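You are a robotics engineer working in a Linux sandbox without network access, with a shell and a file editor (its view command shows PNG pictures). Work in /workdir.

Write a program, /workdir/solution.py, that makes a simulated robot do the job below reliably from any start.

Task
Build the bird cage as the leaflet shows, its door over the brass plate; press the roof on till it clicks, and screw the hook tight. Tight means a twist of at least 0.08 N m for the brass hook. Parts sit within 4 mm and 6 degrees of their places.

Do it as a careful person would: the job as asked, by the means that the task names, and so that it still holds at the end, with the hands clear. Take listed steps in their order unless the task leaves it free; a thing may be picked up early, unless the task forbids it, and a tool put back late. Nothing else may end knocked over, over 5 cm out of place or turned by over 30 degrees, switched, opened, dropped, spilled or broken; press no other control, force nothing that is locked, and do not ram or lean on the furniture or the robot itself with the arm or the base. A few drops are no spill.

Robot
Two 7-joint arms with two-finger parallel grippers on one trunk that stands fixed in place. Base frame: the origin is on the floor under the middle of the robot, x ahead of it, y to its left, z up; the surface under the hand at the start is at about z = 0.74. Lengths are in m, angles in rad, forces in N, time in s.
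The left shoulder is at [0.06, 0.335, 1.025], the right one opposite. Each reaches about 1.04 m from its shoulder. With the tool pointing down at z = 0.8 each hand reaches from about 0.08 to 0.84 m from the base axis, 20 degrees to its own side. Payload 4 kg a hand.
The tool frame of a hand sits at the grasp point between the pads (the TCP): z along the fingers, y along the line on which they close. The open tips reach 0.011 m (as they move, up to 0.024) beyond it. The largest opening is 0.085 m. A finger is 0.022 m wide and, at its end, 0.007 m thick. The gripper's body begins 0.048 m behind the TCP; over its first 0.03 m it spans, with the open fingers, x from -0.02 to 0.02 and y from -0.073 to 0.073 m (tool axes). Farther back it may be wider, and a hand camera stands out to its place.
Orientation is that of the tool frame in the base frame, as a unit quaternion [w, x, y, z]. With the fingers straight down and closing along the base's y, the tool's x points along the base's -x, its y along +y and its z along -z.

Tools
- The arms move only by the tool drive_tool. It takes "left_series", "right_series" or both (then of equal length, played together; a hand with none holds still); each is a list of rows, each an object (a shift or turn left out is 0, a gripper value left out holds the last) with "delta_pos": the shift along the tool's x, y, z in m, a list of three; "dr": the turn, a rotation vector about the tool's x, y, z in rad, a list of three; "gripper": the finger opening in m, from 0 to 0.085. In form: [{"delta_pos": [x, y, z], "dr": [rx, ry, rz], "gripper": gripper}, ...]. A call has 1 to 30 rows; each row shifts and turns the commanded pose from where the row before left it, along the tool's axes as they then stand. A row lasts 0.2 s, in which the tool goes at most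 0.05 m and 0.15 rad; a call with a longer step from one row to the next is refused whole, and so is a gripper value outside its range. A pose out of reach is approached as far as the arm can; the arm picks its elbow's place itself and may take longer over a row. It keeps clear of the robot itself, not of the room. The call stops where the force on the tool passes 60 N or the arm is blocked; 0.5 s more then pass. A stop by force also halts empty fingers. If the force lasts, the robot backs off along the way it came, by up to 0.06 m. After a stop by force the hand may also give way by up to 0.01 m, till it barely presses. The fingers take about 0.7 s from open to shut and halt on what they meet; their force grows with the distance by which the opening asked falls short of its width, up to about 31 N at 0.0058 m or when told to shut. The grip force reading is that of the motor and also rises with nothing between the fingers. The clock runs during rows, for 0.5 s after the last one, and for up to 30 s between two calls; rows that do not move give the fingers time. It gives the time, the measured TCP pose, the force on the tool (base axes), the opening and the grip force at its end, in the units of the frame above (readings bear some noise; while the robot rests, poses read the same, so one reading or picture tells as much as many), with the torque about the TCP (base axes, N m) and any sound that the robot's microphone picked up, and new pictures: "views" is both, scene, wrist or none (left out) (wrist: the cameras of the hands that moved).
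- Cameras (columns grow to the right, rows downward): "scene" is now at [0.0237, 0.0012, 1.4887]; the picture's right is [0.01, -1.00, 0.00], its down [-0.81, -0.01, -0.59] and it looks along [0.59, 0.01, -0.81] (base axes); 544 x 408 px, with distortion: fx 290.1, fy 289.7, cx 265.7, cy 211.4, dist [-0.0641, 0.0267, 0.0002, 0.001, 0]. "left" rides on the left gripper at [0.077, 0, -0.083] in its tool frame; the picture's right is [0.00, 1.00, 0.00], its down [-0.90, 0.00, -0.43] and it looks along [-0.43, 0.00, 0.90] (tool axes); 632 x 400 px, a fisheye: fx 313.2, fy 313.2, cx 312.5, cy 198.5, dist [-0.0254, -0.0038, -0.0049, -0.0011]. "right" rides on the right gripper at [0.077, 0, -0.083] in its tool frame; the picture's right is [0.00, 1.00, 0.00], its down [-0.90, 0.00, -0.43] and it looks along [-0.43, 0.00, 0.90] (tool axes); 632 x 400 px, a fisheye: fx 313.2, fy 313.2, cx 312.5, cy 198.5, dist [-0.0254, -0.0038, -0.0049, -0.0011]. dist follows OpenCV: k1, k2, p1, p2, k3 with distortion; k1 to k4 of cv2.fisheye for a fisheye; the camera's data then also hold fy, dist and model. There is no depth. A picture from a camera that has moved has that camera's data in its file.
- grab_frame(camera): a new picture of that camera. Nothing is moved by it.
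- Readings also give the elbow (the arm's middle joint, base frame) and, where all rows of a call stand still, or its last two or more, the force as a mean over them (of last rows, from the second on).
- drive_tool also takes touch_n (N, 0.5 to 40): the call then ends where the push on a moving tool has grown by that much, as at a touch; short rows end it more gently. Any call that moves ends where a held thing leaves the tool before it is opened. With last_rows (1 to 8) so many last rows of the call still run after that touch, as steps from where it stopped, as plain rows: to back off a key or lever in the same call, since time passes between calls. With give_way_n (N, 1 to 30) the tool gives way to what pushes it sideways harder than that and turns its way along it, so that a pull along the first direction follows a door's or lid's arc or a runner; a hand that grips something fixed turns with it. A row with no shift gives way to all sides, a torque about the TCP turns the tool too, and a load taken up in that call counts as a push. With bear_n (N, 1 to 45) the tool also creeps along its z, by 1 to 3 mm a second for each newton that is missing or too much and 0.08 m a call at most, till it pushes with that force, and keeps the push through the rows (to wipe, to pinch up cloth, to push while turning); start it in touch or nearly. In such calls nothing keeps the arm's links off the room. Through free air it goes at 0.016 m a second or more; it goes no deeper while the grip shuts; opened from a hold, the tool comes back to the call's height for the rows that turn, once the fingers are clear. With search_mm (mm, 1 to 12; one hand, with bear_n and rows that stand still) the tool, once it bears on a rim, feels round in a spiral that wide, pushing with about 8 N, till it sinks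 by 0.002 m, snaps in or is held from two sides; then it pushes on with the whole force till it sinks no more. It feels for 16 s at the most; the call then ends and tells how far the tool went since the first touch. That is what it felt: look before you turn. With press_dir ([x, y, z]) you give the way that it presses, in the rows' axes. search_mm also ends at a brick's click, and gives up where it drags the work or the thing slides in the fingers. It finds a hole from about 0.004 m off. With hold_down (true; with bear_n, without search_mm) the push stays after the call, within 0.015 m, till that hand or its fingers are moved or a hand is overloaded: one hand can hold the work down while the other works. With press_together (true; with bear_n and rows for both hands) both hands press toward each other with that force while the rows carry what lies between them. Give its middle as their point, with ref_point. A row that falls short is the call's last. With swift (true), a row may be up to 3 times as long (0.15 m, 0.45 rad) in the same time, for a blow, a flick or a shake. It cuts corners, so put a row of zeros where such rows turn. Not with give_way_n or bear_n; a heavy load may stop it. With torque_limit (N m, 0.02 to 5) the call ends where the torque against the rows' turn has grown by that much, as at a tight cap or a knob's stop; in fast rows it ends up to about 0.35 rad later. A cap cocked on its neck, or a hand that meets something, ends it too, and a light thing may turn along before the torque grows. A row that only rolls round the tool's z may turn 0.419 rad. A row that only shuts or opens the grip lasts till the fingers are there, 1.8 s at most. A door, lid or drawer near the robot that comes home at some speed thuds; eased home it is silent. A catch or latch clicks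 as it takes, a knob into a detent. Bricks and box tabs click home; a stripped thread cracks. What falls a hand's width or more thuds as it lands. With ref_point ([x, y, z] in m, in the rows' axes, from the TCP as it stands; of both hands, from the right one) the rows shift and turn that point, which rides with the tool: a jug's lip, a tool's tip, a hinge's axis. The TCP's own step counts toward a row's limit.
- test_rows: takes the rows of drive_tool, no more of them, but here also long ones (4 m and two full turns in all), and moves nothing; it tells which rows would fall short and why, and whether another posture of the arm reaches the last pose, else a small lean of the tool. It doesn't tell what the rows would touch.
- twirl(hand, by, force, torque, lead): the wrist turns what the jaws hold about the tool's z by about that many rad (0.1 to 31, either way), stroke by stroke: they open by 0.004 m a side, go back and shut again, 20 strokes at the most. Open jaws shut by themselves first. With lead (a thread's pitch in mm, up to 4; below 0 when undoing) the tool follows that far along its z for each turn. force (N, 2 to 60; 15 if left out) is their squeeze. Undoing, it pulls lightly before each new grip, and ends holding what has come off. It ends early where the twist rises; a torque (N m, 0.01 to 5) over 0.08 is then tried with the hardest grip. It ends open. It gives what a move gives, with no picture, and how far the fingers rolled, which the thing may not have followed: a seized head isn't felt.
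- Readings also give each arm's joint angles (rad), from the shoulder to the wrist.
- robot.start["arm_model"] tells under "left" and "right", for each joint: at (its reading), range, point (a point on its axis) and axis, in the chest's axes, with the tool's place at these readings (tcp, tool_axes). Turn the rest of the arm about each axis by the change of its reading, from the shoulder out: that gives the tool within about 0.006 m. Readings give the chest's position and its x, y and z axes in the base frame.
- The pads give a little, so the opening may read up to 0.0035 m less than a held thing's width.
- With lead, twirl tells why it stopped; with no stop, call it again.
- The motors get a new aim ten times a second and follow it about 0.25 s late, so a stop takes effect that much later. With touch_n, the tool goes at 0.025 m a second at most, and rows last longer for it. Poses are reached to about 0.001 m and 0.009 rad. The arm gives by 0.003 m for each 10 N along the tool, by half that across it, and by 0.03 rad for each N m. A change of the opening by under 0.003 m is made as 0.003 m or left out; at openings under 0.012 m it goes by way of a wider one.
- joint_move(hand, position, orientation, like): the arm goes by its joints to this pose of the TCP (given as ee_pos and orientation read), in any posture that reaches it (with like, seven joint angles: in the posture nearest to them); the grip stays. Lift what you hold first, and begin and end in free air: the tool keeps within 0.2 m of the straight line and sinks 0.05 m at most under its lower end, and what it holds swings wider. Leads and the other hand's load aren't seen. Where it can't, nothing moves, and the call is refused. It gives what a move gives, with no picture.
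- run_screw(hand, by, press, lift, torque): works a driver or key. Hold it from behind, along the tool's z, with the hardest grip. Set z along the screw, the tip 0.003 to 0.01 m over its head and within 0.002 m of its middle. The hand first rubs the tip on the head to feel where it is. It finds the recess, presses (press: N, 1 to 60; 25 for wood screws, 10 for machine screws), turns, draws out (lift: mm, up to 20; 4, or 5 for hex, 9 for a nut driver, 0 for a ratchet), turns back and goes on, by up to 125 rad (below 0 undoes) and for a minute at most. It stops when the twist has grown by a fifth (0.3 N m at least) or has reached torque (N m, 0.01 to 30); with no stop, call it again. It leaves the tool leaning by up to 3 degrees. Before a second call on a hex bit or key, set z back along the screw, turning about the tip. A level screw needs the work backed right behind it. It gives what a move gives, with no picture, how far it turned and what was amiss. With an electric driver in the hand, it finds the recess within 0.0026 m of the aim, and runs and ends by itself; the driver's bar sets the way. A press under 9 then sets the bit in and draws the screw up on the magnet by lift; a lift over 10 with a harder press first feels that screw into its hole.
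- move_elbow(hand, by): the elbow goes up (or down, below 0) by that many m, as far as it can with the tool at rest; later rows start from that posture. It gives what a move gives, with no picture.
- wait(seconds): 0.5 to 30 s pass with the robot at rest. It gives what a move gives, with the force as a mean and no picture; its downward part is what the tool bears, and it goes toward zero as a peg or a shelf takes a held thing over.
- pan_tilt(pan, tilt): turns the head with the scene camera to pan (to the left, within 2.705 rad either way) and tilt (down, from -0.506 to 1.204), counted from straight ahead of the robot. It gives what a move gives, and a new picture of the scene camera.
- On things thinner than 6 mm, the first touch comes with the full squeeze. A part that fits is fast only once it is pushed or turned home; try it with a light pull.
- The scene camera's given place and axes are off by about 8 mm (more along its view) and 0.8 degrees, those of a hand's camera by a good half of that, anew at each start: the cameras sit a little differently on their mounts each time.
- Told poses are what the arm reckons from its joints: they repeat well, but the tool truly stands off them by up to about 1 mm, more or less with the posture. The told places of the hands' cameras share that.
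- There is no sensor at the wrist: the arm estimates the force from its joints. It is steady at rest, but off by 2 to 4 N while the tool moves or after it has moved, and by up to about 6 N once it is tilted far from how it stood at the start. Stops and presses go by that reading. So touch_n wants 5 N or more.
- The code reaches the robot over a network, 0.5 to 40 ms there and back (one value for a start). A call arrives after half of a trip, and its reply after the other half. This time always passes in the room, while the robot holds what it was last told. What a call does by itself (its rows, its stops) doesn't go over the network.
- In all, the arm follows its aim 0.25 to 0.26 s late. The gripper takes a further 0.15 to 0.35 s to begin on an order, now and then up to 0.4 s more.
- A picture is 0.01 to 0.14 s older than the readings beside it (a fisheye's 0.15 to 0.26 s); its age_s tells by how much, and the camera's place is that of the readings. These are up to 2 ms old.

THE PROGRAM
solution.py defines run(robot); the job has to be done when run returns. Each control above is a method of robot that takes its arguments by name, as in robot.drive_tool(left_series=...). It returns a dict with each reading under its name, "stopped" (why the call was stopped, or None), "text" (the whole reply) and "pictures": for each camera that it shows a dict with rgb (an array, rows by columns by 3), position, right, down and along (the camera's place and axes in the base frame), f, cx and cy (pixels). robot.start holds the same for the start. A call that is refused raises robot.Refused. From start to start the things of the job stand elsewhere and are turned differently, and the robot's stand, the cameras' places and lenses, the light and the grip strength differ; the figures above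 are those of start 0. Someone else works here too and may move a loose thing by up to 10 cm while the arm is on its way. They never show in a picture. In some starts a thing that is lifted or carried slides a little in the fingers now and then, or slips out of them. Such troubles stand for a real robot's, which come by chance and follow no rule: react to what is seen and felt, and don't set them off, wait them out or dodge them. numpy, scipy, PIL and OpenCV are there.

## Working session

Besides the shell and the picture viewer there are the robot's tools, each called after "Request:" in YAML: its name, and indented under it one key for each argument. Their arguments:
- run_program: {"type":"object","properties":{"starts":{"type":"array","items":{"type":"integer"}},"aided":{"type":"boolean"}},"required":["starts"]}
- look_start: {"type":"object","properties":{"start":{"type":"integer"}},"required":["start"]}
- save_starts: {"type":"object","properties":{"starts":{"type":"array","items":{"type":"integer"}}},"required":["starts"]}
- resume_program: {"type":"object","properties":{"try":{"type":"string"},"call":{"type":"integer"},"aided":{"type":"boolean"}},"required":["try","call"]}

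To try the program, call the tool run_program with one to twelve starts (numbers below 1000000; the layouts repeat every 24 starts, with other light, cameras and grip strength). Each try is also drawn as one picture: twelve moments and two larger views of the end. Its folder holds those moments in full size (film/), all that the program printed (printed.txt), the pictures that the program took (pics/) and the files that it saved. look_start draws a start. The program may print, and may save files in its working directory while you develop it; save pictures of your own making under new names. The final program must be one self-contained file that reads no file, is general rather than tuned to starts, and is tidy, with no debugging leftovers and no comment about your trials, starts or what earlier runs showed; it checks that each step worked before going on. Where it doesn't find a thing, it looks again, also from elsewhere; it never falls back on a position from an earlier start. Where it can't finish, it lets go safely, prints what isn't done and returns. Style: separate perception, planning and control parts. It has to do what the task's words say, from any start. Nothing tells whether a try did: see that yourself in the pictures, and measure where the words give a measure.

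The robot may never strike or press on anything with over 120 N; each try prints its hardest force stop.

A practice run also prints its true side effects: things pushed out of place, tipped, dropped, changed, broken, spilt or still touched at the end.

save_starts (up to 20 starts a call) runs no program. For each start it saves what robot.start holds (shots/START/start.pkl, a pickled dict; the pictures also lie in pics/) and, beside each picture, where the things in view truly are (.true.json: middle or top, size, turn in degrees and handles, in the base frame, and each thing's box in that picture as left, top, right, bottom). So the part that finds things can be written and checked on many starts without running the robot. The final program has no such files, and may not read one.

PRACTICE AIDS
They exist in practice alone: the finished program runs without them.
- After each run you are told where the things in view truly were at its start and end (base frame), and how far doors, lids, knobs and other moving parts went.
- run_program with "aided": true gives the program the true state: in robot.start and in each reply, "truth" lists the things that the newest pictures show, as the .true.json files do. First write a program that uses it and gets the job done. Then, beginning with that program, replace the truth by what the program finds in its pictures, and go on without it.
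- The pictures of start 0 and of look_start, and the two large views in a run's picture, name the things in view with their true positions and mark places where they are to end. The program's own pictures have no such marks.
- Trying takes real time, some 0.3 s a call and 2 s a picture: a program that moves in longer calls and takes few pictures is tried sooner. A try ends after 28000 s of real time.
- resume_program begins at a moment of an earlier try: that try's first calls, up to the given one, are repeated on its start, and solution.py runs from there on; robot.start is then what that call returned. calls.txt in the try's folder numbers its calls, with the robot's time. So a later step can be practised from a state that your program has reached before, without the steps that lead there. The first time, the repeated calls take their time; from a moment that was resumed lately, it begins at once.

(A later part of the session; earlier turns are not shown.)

```bash
cd /workdir; ls; wc -l src/*.py; cat dev/lg.sh
```

```text
dev
pics
runs
shots
solution.py
src
start0
tab.py
    98 src/00_head.py
   288 src/10_models.py
   328 src/20_vision.py
   170 src/25_search.py
   228 src/30_scene.py
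   101 src/40_reach.py
   379 src/50_plans.py
   176 src/60_arm.py
   194 src/70_crew.py
   266 src/75_handling.py
   150 src/80_job.py
  2378 total
#!/bin/bash
# lg.sh RUN[sSTART] [from-pattern] [width]: compact log
r=${1%%s*}; s='*'; [[ $1 == *s* ]] && s=start${1##*s}
f=$(ls -d /workdir/runs/$(printf %03d $r)_$s)/log.txt
sed -E 's/ q \[[^]]*\]//; s/ +/ /g' $f | awk -v p="$2" 'p==""||s||$0~p{s=1;print}' | grep -v ' p[0-9][0-9][0-9] ' | cut -c1-${3:-170}
```

```bash
cd /workdir; cat src/00_head.py src/10_models.py
```

```text
"""Builds the bird cage in the leaflet's order with two arms.

The file has four parts:
  models      the measured shapes of the kit's parts, the hand and the room
  perception  finds parts in the pictures and fits their poses to the edges seen
  planning    arm postures, grips and the place to which the grille rack is drawn
  control     arm moves, and the assembly steps with their checks

Poses are 4 x 4 matrices in the base frame, in metres. Shapes are written in millimetres.
"""
import contextlib
import itertools
import math
import re
from collections import namedtuple
from functools import cached_property, lru_cache

import cv2
import numpy as np
from numpy.linalg import inv as inverse
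from scipy.ndimage import gaussian_filter, gaussian_filter1d, maximum_filter
from scipy.spatial.transform import Rotation

MM = 0.001
DEG = math.pi / 180
TABLE_Z = 0.74
UP = np.array([0.0, 0.0, 1.0])


def shift(x=0.0, y=0.0, z=0.0):
    pose = np.eye(4)
    pose[:3, 3] = x, y, z
    return pose


def turn(axis, degrees):
    i, j = {"x": (1, 2), "y": (2, 0), "z": (0, 1)}[axis]
    pose = np.eye(4)
    pose[i, i] = pose[j, j] = math.cos(degrees * DEG)
    pose[j, i] = math.sin(degrees * DEG)
    pose[i, j] = -pose[j, i]
    return pose


def twist(six):
    """The pose of a shift and a rotation vector."""
    pose = shift(*six[:3])
    pose[:3, :3] = Rotation.from_rotvec(six[3:]).as_matrix()
    return pose


def untwist(pose):
    return np.r_[pose[:3, 3], Rotation.from_matrix(pose[:3, :3]).as_rotvec()]


def apply(pose, points):
    return np.asarray(points) @ pose[:3, :3].T + pose[:3, 3]


def unit(vectors):
    return vectors / (np.linalg.norm(vectors, axis=-1, keepdims=True) + 1e-12)


def raised(pose, height):
    return shift(z=height) @ pose


def yaw_of(pose):
    return math.atan2(pose[1, 0], pose[0, 0]) / DEG


def tilt_of(pose):
    return math.acos(np.clip(pose[2, 2], -1, 1)) / DEG


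def upright(x, y, z, yaw):
    return shift(x, y, z) @ turn("z", yaw)


def levelled(pose):
    return upright(*pose[:3, 3], yaw_of(pose))


def trued(pose):
    """The pose levelled, unless it is far from upright."""
    return levelled(pose) if tilt_of(pose) < 6 else pose


def gap(a, b):
    """Distance (m) and angle (degrees) between two poses."""
    six = untwist(inverse(a) @ b)
    return np.linalg.norm(six[:3]), np.linalg.norm(six[3:]) / DEG


def blend(a, b, share):
    return a @ twist(untwist(inverse(a) @ b) * share)


# ======================================================================================
# Models
# ======================================================================================

# Colour of each material against the table's grey: log brightness, log(R/B), log(G/R),
# then the spread of each.
MATERIALS = {
    "table": (0.0, 0.02, 0.0, 0.6, 0.14, 0.08),
    "wood": (-0.25, 0.73, -0.38, 0.7, 0.26, 0.12),
    "bamboo": (0.2, 0.62, -0.22, 0.6, 0.20, 0.08),
    "pine": (0.0, 0.44, -0.19, 0.6, 0.16, 0.08),
    "brass": (0.25, 1.05, -0.26, 0.6, 0.32, 0.10),
    "green": (-0.25, -0.19, 0.36, 0.7, 0.16, 0.16),
    "china": (0.8, 0.05, -0.03, 0.22, 0.16, 0.09),
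    "blue": (0.0, -0.4, 0.08, 0.7, 0.4, 0.15),
    "rubber": (-0.6, 0.05, -0.02, 0.6, 0.2, 0.12),
    "steel": (0.25, 0.0, 0.0, 0.6, 0.2, 0.12),
    "hollow": (-0.4, 0.1, -0.03, 0.9, 0.5, 0.25),
    "unknown": (0.0, 0.0, 0.0, 3.0, 3.0, 3.0),
    "hand": (0.0, 0.0, 0.0, 3.0, 3.0, 3.0),
}
MATERIAL = {name: index for index, name in enumerate(MATERIALS)}
COLOURS = np.array(list(MATERIALS.values()), np.float32)

Solid = namedtuple("Solid", "pose half round material traced bore", defaults=[0.0])


def box(material, x, y, z, traced=True):
    spans = np.array([x, y, z], float) * MM
    return Solid(shift(*spans.mean(1)), abs(spans[:, 1] - spans[:, 0]) / 2, False, material, traced)


def rod(material, start, end, diameter, traced=True):
    start, end = np.array(start, float) * MM, np.array(end, float) * MM
    pose = shift(*(start + end) / 2)
    pose[:3, :3] = Rotation.align_vectors([end - start], [UP])[0].as_matrix()
    half = np.array([diameter * MM, diameter * MM, np.linalg.norm(end - start)]) / 2
    return Solid(pose, half, True, material, traced)


def disc(material, diameter, z, at=(0, 0), traced=True):
    return rod(material, (*at, z[0]), (*at, z[1]), diameter, traced)


def tube(material, diameter, bore, z, traced=True):
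    return disc(material, diameter, z, traced=traced)._replace(bore=bore * MM / 2)


def wire(material, points, diameter):
    return [rod(material, a, b, diameter) for a, b in zip(points, points[1:])]


def copies(solids, yaws):
    return [s._replace(pose=turn("z", yaw) @ s.pose) for yaw in yaws for s in solids]


def both(span):
    return [span, (-span[1], -span[0])]


class Shape:
    """A rigid thing made of boxes and cylinders, with points along its edges."""

    def __init__(self, solids, spacing=4.0):
        self.solids, self.spacing = solids, spacing
        self.axes = np.array([s.pose[:3, :3] for s in solids])
        self.centres = np.array([s.pose[:3, 3] for s in solids])
        self.halves = np.array([s.half for s in solids])
        self.round = np.array([s.round for s in solids])
        self.bores = np.array([s.bore for s in solids])
        self.materials = np.array([MATERIAL[s.material] for s in solids])
        self.low, self.high = self.bounds(np.eye(4))
        self.middle = (self.low + self.high) / 2

    def bounds(self, pose):
        x, y, z = np.moveaxis(abs(pose[:3, :3] @ self.axes) * self.halves[:, None], -1, 0)
        centres, extent = apply(pose, self.centres), np.where(self.round[:, None], np.hypot(x, y), x + y) + z
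        return (centres - extent).min(0), (centres + extent).max(0)

    @cached_property
    def creases(self):
        return [edge for solid in self.solids if solid.traced for edge in self._creases(solid)]

    @cached_property
    def cloud(self):
        """Points all over the shape, for judging clearances."""
        points = [edge[0] for solid in self.solids for edge in self._creases(solid)]
        points += [s.pose[:3, 3] + np.outer(self._along(s.half[2]), s.pose[:3, 2]) for s in self.solids if s.round]
        points = np.vstack(points)
        return points[np.unique(np.floor(points / (6 * MM)), axis=0, return_index=True)[1]]

    def filling(self, count):
        """Points spread evenly over the bulk of the shape, thin bars left out."""
        chance = np.random.default_rng(0)
        sizes = np.sort(self.halves, axis=1)
        areas = sizes[:, 2] * sizes[:, 1] * (sizes[:, 1] > 1.6 * MM)
        some = chance.choice(len(areas), count, p=areas / areas.sum())
        local = chance.uniform(-1, 1, (count, 3))
        local[:, :2] /= np.maximum(np.linalg.norm(local[:, :2], axis=1) * self.round[some], 1)[:, None]
        return self.centres[some] + np.einsum("mij,mj->mi", self.axes[some], local * self.halves[some])

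    def _along(self, half):
        count = int(2 * half / (self.spacing * MM))
        return ((np.arange(count) + 0.5) * 2 / max(count, 1) - 1) * max(half - MM, 0)

    def _creases(self, solid):
        axes = solid.pose[:3, :3]
        if solid.round:
            for radius, end in itertools.product((solid.half[0], solid.bore), (-1, 1)):
                if radius > 4 * MM:
                    count = int(2 * math.pi * radius / (self.spacing * MM)) + 4
                    angle = np.arange(count) * 2 * math.pi / count
                    out = np.c_[np.cos(angle), np.sin(angle), np.zeros(count)]
                    yield apply(solid.pose, out * radius + end * solid.half[2] * UP), np.cross(UP, out) @ axes.T
            return
        for i in range(3):
            steps = self._along(solid.half[i])
            for signs in itertools.product((-1, 1), repeat=2):
                points = np.tile((signs[:i] + (0,) + signs[i:]) * solid.half, (len(steps), 1))
                points[:, i] = steps
                yield apply(solid.pose, points), np.tile(axes[:, i], (len(steps), 1))

    def distance(self, points, limit=0.03):
        """The distance to the nearest of the points, up to a limit; below 0 inside."""
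        points = points[((points > self.low - limit) & (points < self.high + limit)).all(1)]
        local = abs((points - self.centres[:, None]) @ self.axes)
        local[self.round, :, 0] = np.hypot(local[self.round, :, 0], local[self.round, :, 1])
        local[self.round, :, 1] = -1
        excess = local - self.halves[:, None]
        distances = np.linalg.norm(np.maximum(excess, 0), axis=2) + np.minimum(excess.max(2), 0)
        return distances.min(initial=limit)

    def room_among(self, pose, things):
        """The distance from the shape at this pose to the nearest thing; below 0 if it reaches into one."""
        return min(thing.shape.distance(apply(inverse(thing.pose) @ pose, self.cloud)) for thing in things)

    def edges(self, eye):
        """Edge points and their directions, with the outlines of cylinders seen from eye."""
        edges = list(self.creases)
        for solid in self.solids:
            if solid.round and solid.traced:
                axis, centre, radius = solid.pose[:3, 2], solid.pose[:3, 3], solid.half[0]
                across = np.cross(axis, centre - eye)
                sine = radius / max(np.linalg.norm(across), radius)
                side = unit(across) * radius * math.sqrt(1 - sine ** 2)
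                line = centre + np.cross(axis, unit(across)) * radius * sine + np.outer(self._along(solid.half[2]), axis)
                edges += [(line + sign * side, np.tile(axis, (len(line), 1))) for sign in (-1, 1)]
        return np.vstack([e[0] for e in edges]), np.vstack([e[1] for e in edges])

    def cast(self, eye, rays):
        """Depth, solid index and face normal of each ray's first hit."""
        start = np.einsum("mji,mj->mi", self.axes, eye - self.centres)[:, None]
        way = rays @ self.axes + 1e-12
        half = self.halves[:, None]
        near = (-np.sign(way) * half - start) / way
        far = (np.sign(way) * half - start) / way
        curved = self.round
        a = (way[curved, :, :2] ** 2).sum(2)
        b = (way[curved, :, :2] * start[curved, :, :2]).sum(2)
        c = (start[curved, :, :2] ** 2).sum(2)
        outer, inner = (np.sqrt(np.maximum(b * b - a * (c - radii[curved, None] ** 2), 0))
                        for radii in (self.halves[:, 0], self.bores))
        in_bore = abs(a * np.maximum(near[curved, :, 2], (-b - outer) / a) + b) < inner
        near[curved, :, :2] = (np.where(in_bore, inner - b, -b - outer) / a)[..., None]
        far[curved, :, :2] = ((outer - b) / a)[..., None]
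        entry = near.max(2)
        entry[(entry >= far.min(2)) | (entry <= 0)] = np.inf
        first, each = entry.argmin(0), np.arange(len(rays))
        return entry[first, each], first, self.axes[first, :, near[first, each].argmax(1)]


GROOVE = 95.2 * MM      # from the cage's middle to the plane of a grille
SILL = 30 * MM          # the grilles stand this high in the frame
RECESS = 18 * MM        # and the floor pan this high
POST_TOP = 178.3 * MM
PIN_TOP = 188 * MM
PIN = 97.6              # mm from the middle to a pin or eyelet, along each axis
QUARTERS = (0, 90, 180, 270)

FRAME = Shape(
    [box("wood", (-107.2, 107.2), (-107.2, 107.2), (0, 10)),
     box("wood", (-80, 80), (-80, 80), (10, 18), traced=False),
     box("brass", (-106.8, -100.3), (-30, 30), (15, 28.5))]
    + copies([box("wood", (71.9, 106.2), (-106.2, 71.9), (10, 28)),
              box("wood", (91.4, 104.1), (91.4, 104.1), (28, 178.4)),
              box("wood", (86.4, 91.4), (98.9, 104.1), (28, 178.4)),
              box("wood", (98.9, 104.1), (86.4, 91.4), (28, 178.4)),
              box("wood", (86.4, 91.5), (86.4, 91.5), (28, 178.4)),
              disc("brass", 6.3, (178.4, 188), (PIN, PIN))], QUARTERS), spacing=6)

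PLATE = np.linspace((-103.5, -27, 28.5), (-103.5, 27, 28.5), 13) * MM      # along the top of the brass plate

PAN = Shape([box("green", (-67, 67), (-67, 67), (0, 3), traced=False)]
            + copies([box("green", (67.6, 70.3), (-63.3, 63.3), (2, 20.3), traced=False),
                      rod("green", (68.9, -63.3, 1.7), (68.9, 63.3, 1.7), 3)]
                     + wire("green", [(69, -63.3, 20.3), (69, 63.3, 20.3), (63.3, 69, 20.3)], 3), QUARTERS), spacing=5)

GRILLE_TOP = 148 * MM
BARS = np.arange(-6, 7) * 12.5


def grille(extras, opening=0):
    """x runs along a grille, y through it and z up from its foot."""
    rails = [box("bamboo", (-90, 90), (-3, 3), (136, 148)),
             box("bamboo", (-81, 81), (-3, 3), (78, 84.5)),
             box("bamboo", (-81, 81), (-3, 3), (0, 10))]
    stiles = [box("bamboo", x, (-3, 3), (0, 136)) for x in both((81, 90))]
    bars = [rod("bamboo", (x, 0, 85 if abs(x) < opening else 10), (x, 0, 136), 3, traced=False)
            for x in BARS]
    return Shape(rails + stiles + bars + extras, spacing=5)


RING = np.array([43.5, 24.5, 82])       # middle of a cup ring on the back grille
RING_ANGLES = np.linspace(0, 2 * math.pi, 17)

SIDE_GRILLE = grille([box("wood", (-11, 11), (3, 17), (64, 68))]
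                     + [box("wood", x, (3, 17), (68, 82)) for x in both((7.5, 11))])
BACK_GRILLE = grille([part for side in (-1, 1) for part in wire(
    "brass", [RING * (side, 1, 1) + (18 * math.cos(a), 18 * math.sin(a), 0) for a in RING_ANGLES], 3)])
FRONT_GRILLE = grille([box("wood", (-34, 34), (-12.8, -3), (12, 15))]
                      + [box("wood", x, (-12.8, 2.8), (15, 69)) for x in both((30.5, 34.2))]
                      + [box("wood", x, (-12.8, -9.8), (15, 69)) for x in both((25.3, 30.5))], opening=28)

SHELF = 18 * MM         # top of each holder's base plate
SLOTS = np.array([-83.5, -35, 20, 75]) * MM
RACK = Shape([box("pine", (-100, 100), (-100, 100), (0, 18))]
             + [box("pine", x, (slot / MM + y[0], slot / MM + y[1]), (18, 50), traced=False)
                for slot in SLOTS for x in both((75, 92)) for y in both((3.5, 7.5))], spacing=6)

PERCH = Shape([rod("wood", (-90, 0, 0), (90, 0, 0), 12)])
PERCH_HOLDER = Shape([box("pine", (-80, 80), (-22, 22), (0, 18))]
                     + [box("pine", x, y, (18, 34), traced=False) for x in both((55, 66)) for y in both((6.5, 10))])

CUP = Shape([tube("china", 30, 23.6, (1, 15.8)), tube("china", 37, 30.6, (13, 31)),
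             disc("china", 23.7, (1, 2), traced=False), disc("hollow", 23.6, (2, 3.3)),
             tube("hollow", 30.6, 23.7, (15.8, 16))], spacing=3)

DOOR = Shape([box("wood", (-29, 29), (-2.5, 2.5), (62.5, 72)), box("wood", (-22.2, 22.2), (-2.5, 2.5), (0, 8)),
              box("brass", (-6.8, 6.8), (-19.2, -2.5), (59.5, 71))]
             + [box("wood", x, (-2.5, 2.5), (0, 62.5)) for x in both((22.2, 29))]
             + [rod("bamboo", (x, 0, 8), (x, 0, 62.5), 3, traced=False) for x in (-11, 0, 11)], spacing=3)
DOOR_HOLDER = Shape([box("pine", (-64.8, 64.8), (-29.8, 29.8), (0, 17.5))]
                    + [box("pine", (-53.2, 3.2), y, (17.5, 42)) for y in both((4, 7))])

COLLAR = Shape([disc("brass", 25.8, (0, 12))], spacing=2)
HOOK = Shape(COLLAR.solids
             + wire("brass", [(0, 0, 12), (0, 0, 26)]
                    + [(16.1 * math.cos(a * DEG), 0, 44.5 + 16.1 * math.sin(a * DEG)) for a in range(-60, 211, 30)], 4.5),
             spacing=3)

HUB_TOP, STUD_TOP = 52 * MM, 63 * MM    # over the roof's underside
THREAD, THREAD_PITCH = 5.5 * MM, 1 * MM
ROOF = Shape([disc("wood", 39.5, (31.5, 36.5)), disc("wood", 27.6, (36.5, 52)), disc("brass", 4.6, (52, 63))]
             + copies([box("wood", (89.2, 103.7), (-90, 90), (0, 10)),
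                       disc("brass", 20.5, (0, 10.2), (PIN, PIN)),
                       disc("hollow", 8.3, (9, 10.25), (PIN, PIN))]
                      + [rod("bamboo", (17, y / 5, 31), (92, y, 11), 3, traced=False) for y in np.arange(-6, 7) * 14.5],
                      QUARTERS))

# The bare part of the table; the leaflet lies beyond it.
TABLE = Shape([box("table", (410, 850), (-600, 550), (700, 740), traced=False)])


def fingertip(opening):
    """How far the fingertips reach beyond the TCP at this opening."""
    return 0.0108 + math.sqrt(0.0575 ** 2 - (opening / 2 - 0.0057) ** 2) - 0.044


@lru_cache(maxsize=None)
def hand_shape(opening):
    """The gripper, its camera and the wrist, in the tool frame."""
    inner, tip = opening / 2 / MM, fingertip(opening) / MM
    hull = [box("hand", (-20, 20), (-42, 42), (-90, -48)), disc("hand", 78, (-310, -88)),
            box("hand", (-58, -36), (-15, 15), (-118, -78)), box("hand", (36, 100), (-15, 15), (-120, -78)),
            box("hand", (35, 78), (-47, 47), (-167, -133))]
    pads = []
    for side in (-1, 1):
        knuckle = (0, side * (54 + inner / 4), -59 - 0.6 * inner)
        pads += [box("rubber", (-11, 11), (side * inner, side * (inner + 1.5)), (tip - 37.5, tip))]
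        hull += [box("steel", (-11, 11), (side * (inner + 1.5), side * (inner + 7)), (tip - 37.5, tip))]
        hull += [box("hand", (-10, 10), (side * (inner + 7), side * (inner + 13.5)), (tip - 37, tip - 4)),
                 box("hand", (-14, 14), (side * (inner + 1), side * (inner + 29)), (tip - 51, tip - 37)),
                 rod("hand", (0, side * (inner + 24), tip - 43), knuckle, 16),
                 rod("hand", (0, side * 31, -80), np.add(knuckle, (0, side * 8, 0)), 20)]
        hull += [rod("hand", (x, side * (inner + 8), tip - 41), (x, side * 14, -72), 14) for x in (-13, 13)]
    return Shape(pads + [solid._replace(traced=False) for solid in hull], spacing=2)
```

```bash
cd /workdir; cat src/75_handling.py
```

```text
# ======================================================================================
# Control: one part's way into the cage
# ======================================================================================

FLAT_SLIP = spread(3, 0.8, 3, 0.8, 2.5, 0.8)
ROUND_SLIP = spread(3, 0.8, 3, 1.2, 3, 1.2)

# seat: gives the part's goal; entry: how far above it the part first meets what receives it;
# receivers: the parts that it goes into, with their play; slip: its play in the fingers (tool axes);
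# view: from where the other hand watches;
# standoff: how far beside its seat, along the seat's y, it comes down to its entry.
Step = namedtuple("Step", "part grips seat entry receivers slip view standoff", defaults=[0.0])


class Handling:
    """Takes one part to its seat with one hand, while the other one watches."""
    FASTENS = False
    SEATED = 4 * MM     # a part that stops higher than this over its seat has not gone in
    OFFSETS = [upright(x * MM, y * MM, 0, yaw) for x, y, yaw in (
        (0, 0, 0), (0, 0, 0), (0, 0.6, 0), (0, -0.6, 0), (1.2, 0, 0), (-1.2, 0, 0),
        (0, 1.2, 0), (0, -1.2, 0), (0, 0, 0.4), (0, 0, -0.4), (0, 1.8, 0), (0, -1.8, 0))]

    def __init__(self, crew, step):
        self.crew, self.scene, self.step, self.part = crew, crew.scene, step, step.part
        near = crew.arm_for(step.part)
        far = crew.other(near)
        wide, narrow = (Route(step.part, step.seat(), step.grips._replace(opening=opening), self.scene.things)
                        for opening in (step.grips.opening, step.grips.release))
        for self.route, self.arm, giver in ((wide, near, None), (wide, far, None), (narrow, near, None),
                                            (wide, far, near), (wide, near, far)):
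            self.plan = self.route.relayed(giver.side, self.arm.side) if giver else self.route.direct(self.arm.side)
            if self.plan:
                break
        else:
            raise Trouble(f"there is no way to take the {step.part.name} to its place")
        self.helper = crew.other(self.arm)
        self.lookout = []   # the helper's arc of views
        self.height = self.route.height
        self.anchors = {thing: inverse(self.scene.frame.pose) @ thing.pose for thing in step.receivers}

    def goal(self, above=0.0, beside=0.0):
        return raised(self.step.seat() @ shift(y=beside) @ self.plan.goal_turn, above)

    @property
    def over_goal(self):
        return at_height(self.goal(beside=self.step.standoff), self.height)

    @property
    def above_seat(self):
        return self.part.pose[2, 3] - self.goal()[2, 3]

    def run(self):
        scene, part, plan = self.scene, self.part, self.plan
        if plan.relay:
            lifter, grips, grip, joints = self.helper, RELAY_GRIPS[part.shape], plan.relay.grip, plan.relay.joints
        else:
            lifter, grips, grip, joints = self.arm, self.route.grips, plan.start_turn @ plan.grip, plan.joints
        self.crew.grasp(lifter, part, grips, grip, joints)
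        holder, origin = scene.company(part)[0], part.pose
        trail = way_out(lifter.side, part.shape, origin, grip, self.height)
        scene.take_out(part)
        try:
            self.lift(lifter, trail)
            if plan.relay:
                self.take_over()
            self.carry_over()
            self.insert()
        except Trouble:
            if self.put_back(lifter, trail, grips):
                scene.put_in(part, holder)
                part.pose = origin
            else:
                scene.lose(part)
            raise
        scene.put_in(part, scene.frame)
        self.finish()

    def lift(self, arm, trail):
        low, free, high = trail
        arm.carry(self.part)
        if arm.follow(line_path(low, free, 0.01) + line_path(free, high, 0.025)):
            raise Trouble(f"the {self.part.name} could not be lifted")

    def take_over(self):
        """The other hand lifts the part and holds it out, and the working hand takes it."""
        arm, giver, part, plan, grips = self.arm, self.helper, self.part, self.plan, self.step.grips
        grip = plan.start_turn @ plan.grip
        giver.move(plan.relay.meeting @ plan.relay.grip, 0.03, 6)
        arm.travel(part.pose @ grip @ shift(z=-STAND_BY), plan.joints)
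        arm.grip(grips.opening)
        for back in (0.08, BACK_OFF):
            arm.move(part.pose @ grip @ shift(z=-back), 0.02)
            if not self.scene.sight(part, giver.pose, ROUND_SLIP, [giver.look(), arm.look()], [giver.hand, arm.hand]):
                raise Trouble(f"the {part.name} is not seen in the hand")
            giver.carry(part)
        self.crew.close_on(arm, part, grips, grip)
        arm.carry(part)
        self.crew.let_go(giver, RELAY_GRIPS[part.shape].opening, 2 * BACK_OFF)
        self.crew.park(giver)
        arm.move(lay_by(arm.side, self.over_goal @ plan.grip), 0.03, 6)

    def watch(self, hover, passing=()):
        """Brings the other hand's camera up to the seat, clear of the working arm and its load at these poses."""
        stops = [*passing, hover]
        elbows = posture(self.arm.side, stops).elbow
        if elbows is None:
            elbows = [self.arm.reading("elbow")] * len(stops)
        bodies = [body(self.arm.side, pose, elbow) for pose, elbow in zip(stops, elbows)]
        loads = [Thing("load", self.part.shape, pose @ self.arm.hold) for pose in stops if self.arm.load]
        target = self.goal(self.step.entry + 0.02)[:3, 3]
        self.lookout = self.crew.take_view(self.helper, target, self.step.view, loads, bodies)

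    def carry_over(self):
        arm, grip = self.arm, self.plan.grip
        self.part.pose = self.part.pose @ self.plan.start_turn
        arm.carry(self.part)
        self.sight(against_cage=False)
        way = line_path(arm.aim, self.over_goal @ grip, 0.03, 6, self.plan.long_way)
        self.watch(self.goal(self.step.entry) @ grip, way[len(way) // 2::3] + [way[-1], self.goal() @ grip])
        if arm.bring(self.over_goal, 0.03, 6, self.plan.long_way):
            raise Trouble(f"the {self.part.name} could not be carried to the cage")
        self.align(lambda: self.over_goal, 3 * MM)
        planned, actual = (self.route.end_cost(arm.side, way, self.plan.goal_turn) for way in (grip, inverse(arm.hold)))
        if actual > planned + 6:
            raise Trouble(f"the {self.part.name} has shifted too far in the fingers")
        if arm.sink(self.goal(self.step.entry + 0.016)[2, 3], 0.005, 9):
            raise Trouble(f"the {self.part.name} met something on its way down")

    def sight(self, against_cage=True):
        """Finds how the part sits in the fingers and, over the cage, how it stands to that."""
        pictures, hands = [self.arm.look()] + self.helper.look_along(self.lookout), [self.arm.hand]
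        if against_cage and not self.scene.refit_cage(pictures, hands):
            raise Trouble("the cage is not where it was")
        for thing, place in self.anchors.items():
            thing.pose = self.scene.frame.pose @ place
        if not self.scene.sight(self.part, self.arm.pose, self.step.slip, pictures, hands,
                                self.step.receivers if against_cage else None):
            raise Trouble(f"the {self.part.name} is not seen in the hand")
        self.arm.carry(self.part)

    def align(self, place, tolerance):
        """Looks and moves the part to place(), till none of its corners has had far to go."""
        corners = np.array([self.part.shape.low, self.part.shape.high])
        for _ in range(3):
            self.sight()
            misses = np.linalg.norm(apply(self.part.pose, corners) - apply(place(), corners), axis=1)
            self.arm.bring(place(), 0.003, 1.0, touch_n=9)
            if misses.max() < tolerance:
                return

    def insert(self):
        hover = self.step.entry + 0.005
        for offset in self.OFFSETS:
            self.align(lambda: self.goal(hover) @ offset, 3 * MM)
            if self.lower(self.goal()[2, 3], self.step.entry):
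                return
            self.arm.move(raised(self.arm.aim, max(hover - self.above_seat, 3 * MM)), 0.005)
        raise Trouble(f"the {self.part.name} does not go in")

    def enter(self, z):
        """Lowers the part gently into its opening. Returns whether it went in without a touch."""
        return not self.arm.sink(z, 0.0015, 6)

    def lower(self, floor, entry):
        """Lowers the part through an opening that is entry above floor. Returns whether it came down."""
        if self.enter(floor + max(entry - 0.008, -0.002)):
            if self.part.pose[2, 3] < floor + 0.01 or not self.arm.sink(floor + 0.005, 0.005, 10):
                self.arm.sink(floor - 0.003, 0.0015, 6)
        return self.part.pose[2, 3] < floor + self.SEATED

    def put_back(self, arm, trail, grips):
        """Takes the part back along the trail on which it was lifted. Returns whether it was let go there."""
        low, free, high = trail
        with contextlib.suppress(Trouble):
            if arm.load:
                in_hand = arm.hold if arm is self.helper else inverse(self.plan.grip)
                if np.linalg.norm((arm.pose - low)[:2, 3]) > 0.01:
                    arm.move(raised(arm.aim, max(high[2, 3] - arm.aim[2, 3], 0)), 0.01)
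                    arm.bring(high @ in_hand, 0.03, 6, self.plan.long_way and gap(arm.aim, high)[1] > 60)
                floor = (low @ in_hand)[2, 3]
                for aside in (0, 0.8, -0.8, 1.6, -1.6, 2.4, -2.4, 0):
                    arm.bring(free @ in_hand @ shift(y=aside * MM), 0.025)
                    arm.sink(floor - 2 * MM, 0.003, 6)
                    if self.part.pose[2, 3] < floor + 5 * MM:
                        break
                self.crew.let_go(arm, grips.release)
                return True
        return False

    def finish(self):
        self.crew.let_go(self.arm, self.step.grips.release)
        self.check(self.goal)

    def check(self, place):
        """Looks whether the part, which has been let go, stands at place()."""
        part, fault = self.part, Setback if self.FASTENS else Trouble
        pictures, hands = [self.arm.look()] + self.helper.look_along(self.lookout[:1]), [self.arm.hand]
        self.scene.refit_cage(pictures, hands)
        if not self.scene.sight(part, part.pose, spread(2, 2, 2, 1.5, 1.5, 1.5), pictures, hands, {}):
            if not self.FASTENS:
                self.scene.lose(part)
            raise fault(f"the {part.name} is not seen in its place")
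        distance, degrees = gap(part.pose, place())
        if distance > 4 * MM or degrees > 6:
            raise fault(f"the {part.name} is {distance / MM:.0f} mm and {degrees:.0f} degrees off its place")


class PegHandling(Handling):
    """Also feels for the opening when a round part lands on its rim."""
    PRESS = 4

    def enter(self, z):
        if not super().enter(z) and self.above_seat > 1.2 * MM:
            self.arm.feel(self.PRESS, 3)
        return True


class RoofHandling(Handling):
    """Also presses the roof on till it clicks."""
    FASTENS = True
    SEATED = 6 * MM
    HARDEST_PRESS = 48

    def finish(self):
        arm, clicks = self.arm, self.crew.rig.clicks
        touch, idle = arm.aim, arm.push
        for _ in range(16):
            stopped = arm.move(raised(arm.aim, -1.5 * MM))
            if stopped or self.crew.rig.clicks > clicks or arm.push - idle > self.HARDEST_PRESS:
                break
        arm.move(at_height(arm.aim, min(touch[2, 3], arm.pose[2, 3])), 0.003)
        if self.crew.rig.clicks == clicks:
            self.crew.let_go(arm, self.step.grips.release)
            self.scene.take_out(self.part)
            raise Trouble("the roof did not click")
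        super().finish()


class HookHandling(PegHandling):
    """Also screws the hook down from the top of the thread, which is its seat."""
    FASTENS = True
    SEATED = 2.7 * MM
    PRESS = 8
    TORQUE = 0.18

    def finish(self):
        arm = self.arm
        arm.grip(self.step.grips.opening)
        arm.move(levelled(self.part.pose) @ self.plan.grip, 0.002, 1.0)
        self.crew.park(self.helper)
        for _ in range(10):
            turned, stopped = arm.twirl(15, self.TORQUE, THREAD_PITCH / MM)
            tight, empty = stopped and turned < 1, arm.opening < self.step.grips.width
            if tight or empty:
                break
        self.crew.let_go(arm, Arm.WIDE)
        if empty:
            self.scene.lose(self.part)
            raise Trouble("the hook came off its stud")
        self.watch(arm.aim)
        self.part.shape, self.part.pose = COLLAR, self.goal(-THREAD)
        self.check(lambda: self.goal(-THREAD))
        if not tight:
            raise Setback("the hook did not come tight")
```

```bash
cd /workdir; cat src/80_job.py
```

```text
# ======================================================================================
# Control: the job
# ======================================================================================

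IN_GROOVES = spread(0.7, 0.4, 0.3, 0.15, 0.1, 0.15)


def leaflet(scene):
    """The steps in the leaflet's order."""
    frame = scene.frame

    def grille_step(part, facing):
        view = View(-12, 28, 0.26, -50) if facing % 180 else View(-75, 35, 0.26, 50)
        return Step(part, GRILLE_GRIPS, lambda: grille_seat(frame.pose, facing), POST_TOP - SILL, {}, FLAT_SLIP, view)

    def cup_step(part, side):
        return Step(part, CUP_GRIPS, lambda: scene.back.pose @ shift(*(RING * (side, 1, 1) + (0, 1, -9.5)) * MM),
                    0.010, {scene.back: IN_GROOVES}, ROUND_SLIP, View(-45, 50, 0.24), 0.006)

    return [
        Step(scene.pan, PAN_GRIPS, lambda: frame.pose @ shift(z=RECESS), SILL - RECESS, {},
             spread(3, 1, 3, 2, 2, 0.5), View(-45, 55, 0.32)),
        grille_step(scene.sides[0], 90), grille_step(scene.sides[1], -90), grille_step(scene.back, 180),
        cup_step(scene.cups[0], 1), cup_step(scene.cups[1], -1),
        Step(scene.perch, PERCH_GRIPS, lambda: frame.pose @ turn("z", 90) @ shift(z=SILL + 0.076), 0.014,
             {side: IN_GROOVES for side in scene.sides}, spread(3, 0.8, 2, 0.2, 2.5, 0.5), View(-15, 40, 0.26)),
        grille_step(scene.front, 0),
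        Step(scene.door, DOOR_GRIPS, lambda: scene.front.pose @ shift(0, -0.0063, 0.016), 0.053,
             {scene.front: IN_GROOVES}, ROUND_SLIP, View(-60, 35, 0.2), -0.012),
        Step(scene.roof, ROOF_GRIPS, lambda: frame.pose @ shift(z=POST_TOP), PIN_TOP - POST_TOP, {},
             spread(3, 1, 3, 1.5, 2.5, 2), View(-45, 35, 0.3)),
        Step(scene.hook, HOOK_GRIPS, lambda: scene.roof.pose @ shift(z=HUB_TOP + THREAD), STUD_TOP - HUB_TOP - THREAD,
             {scene.roof: spread(0.7, 0.7, 0.5, 0.2, 0.2, 0.3)}, spread(3, 0.8, 2, 1.5, 2.5, 4), View(-40, 15, 0.19)),
    ]


class Job:
    """Works through the leaflet, looking round and trying again when a step goes wrong."""
    TRIES = 6

    def __init__(self, robot):
        self.crew = Crew(robot)
        self.scene = self.crew.scene
        self.steps = leaflet(self.scene)    # those still to do
        self.rack_home = None

    def run(self):
        crew, scene = self.crew, self.scene
        crew.clear_hands()
        self.persist(crew.survey)
        while self.steps:
            step = self.steps[0]
            self.persist(lambda: self.install(step), step.part)
            self.steps.pop(0)
            print(f"The {step.part.name} is in place.")
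            if step.part is scene.back:
                self.persist(self.return_rack, scene.rack)
        crew.park()

    def persist(self, action, subject=None):
        for attempt in range(self.TRIES):
            try:
                if attempt and subject:
                    self.crew.find_again(subject)
                return action()
            except Trouble as trouble:
                print(f"Trouble: {trouble}.")
                if isinstance(trouble, Setback) or any(arm.load for arm in self.crew.arms.values()):
                    raise
        raise Setback("too many tries")

    def install(self, step):
        scene = self.scene
        if step.part is not scene.front and step.part in scene.holders[scene.rack]:
            self.fetch_rack(step)
        if step.part is scene.hook and tilt_of(scene.hook.pose) > 45:
            PegHandling(self.crew, step._replace(grips=LYING_HOOK_GRIPS)).run()
            scene.take_out(scene.hook)      # it now stands on its stud, to be taken anew from above
        kind = {CUP: PegHandling, ROOF: RoofHandling, HOOK: HookHandling}.get(step.part.shape, Handling)
        kind(self.crew, step).run()

    def fetch_rack(self, step):
        """Moves the rack if this grille is out of easy reach; if it can, so that the next ones are in reach too."""
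        scene, side = self.scene, self.crew.arm_for(self.scene.rack).side
        plan = Route(step.part, step.seat(), step.grips, scene.things).direct(side)
        if plan is None or plan.cost > 18:
            seats = [(later.part, later.seat()) for later in self.steps
                     if later.part in scene.holders[scene.rack] and later.part is not scene.front]
            others = scene.scenery(scene.company(scene.rack) + [scene.table])
            for count in range(len(seats), 0, -1):
                if self.drag_rack(reach_price(side, scene.rack, dict(seats[:count]), others)):
                    break

    def return_rack(self):
        if self.rack_home is None:
            return
        for _ in range(3):
            distance, degrees = gap(self.scene.rack.pose, self.rack_home)
            if (distance < 0.02 and degrees < 12) or not self.drag_rack(home_price(self.rack_home)):
                break
        distance, degrees = gap(self.scene.rack.pose, self.rack_home)
        if distance > 0.045 or degrees > 27:
            print("Not done: the grille rack is not back where it stood.")

    def drag_rack(self, price):
        """Draws the rack by its front grille to the place that price likes best. Returns whether there is one."""
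        crew, scene = self.crew, self.scene
        rack, front, arm = scene.rack, scene.front, crew.arm_for(scene.rack)
        riders = scene.company(rack)
        stops = plan_drag(arm.side, rack, front, scene.scenery(riders + [scene.table]), price)
        if stops is None:
            return False
        grip, joints = plan_handle_grip(arm.side, stops, inverse(rack.pose) @ levelled(front.pose))
        crew.grasp(arm, front, GRILLE_GRIPS, grip, joints)
        if self.rack_home is None:
            self.rack_home = rack.pose
        group = Group(riders, rack.pose)
        hold = inverse(rack.pose) @ arm.aim
        arm.follow([pose @ hold for pose in path_through([rack.pose] + stops[1:], 0.008, 2.5)])
        group.pose = at_height(levelled(arm.pose @ inverse(hold)), TABLE_Z)
        group.commit()
        crew.let_go(arm, GRILLE_GRIPS.release)
        crew.rise(arm)
        crew.locate(arm, rack, ROUGH)
        return True

    def give_up(self):
        """Sets down what is still held, takes the hands away and tells what is left."""
        print("Not done: " + (", ".join(step.part.name for step in self.steps) or "parking the hands") + ".")
        for arm in self.crew.arms.values():
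            with contextlib.suppress(Trouble):
                if arm.load:
                    arm.sink(TABLE_Z, 0.005, 6)
                    self.crew.let_go(arm, min(arm.opening + 0.01, Arm.WIDE))
            with contextlib.suppress(Trouble):
                self.crew.park(arm)
        if self.scene.front in self.scene.holders[self.scene.rack] and not any(arm.load for arm in self.crew.arms.values()):
            with contextlib.suppress(Trouble):
                self.return_rack()
                self.crew.park()


def run(robot):
    job = Job(robot)
    try:
        job.run()
    except Trouble:
        job.give_up()
    else:
        print("The cage is built, the roof has clicked and the hook is tight.")
```

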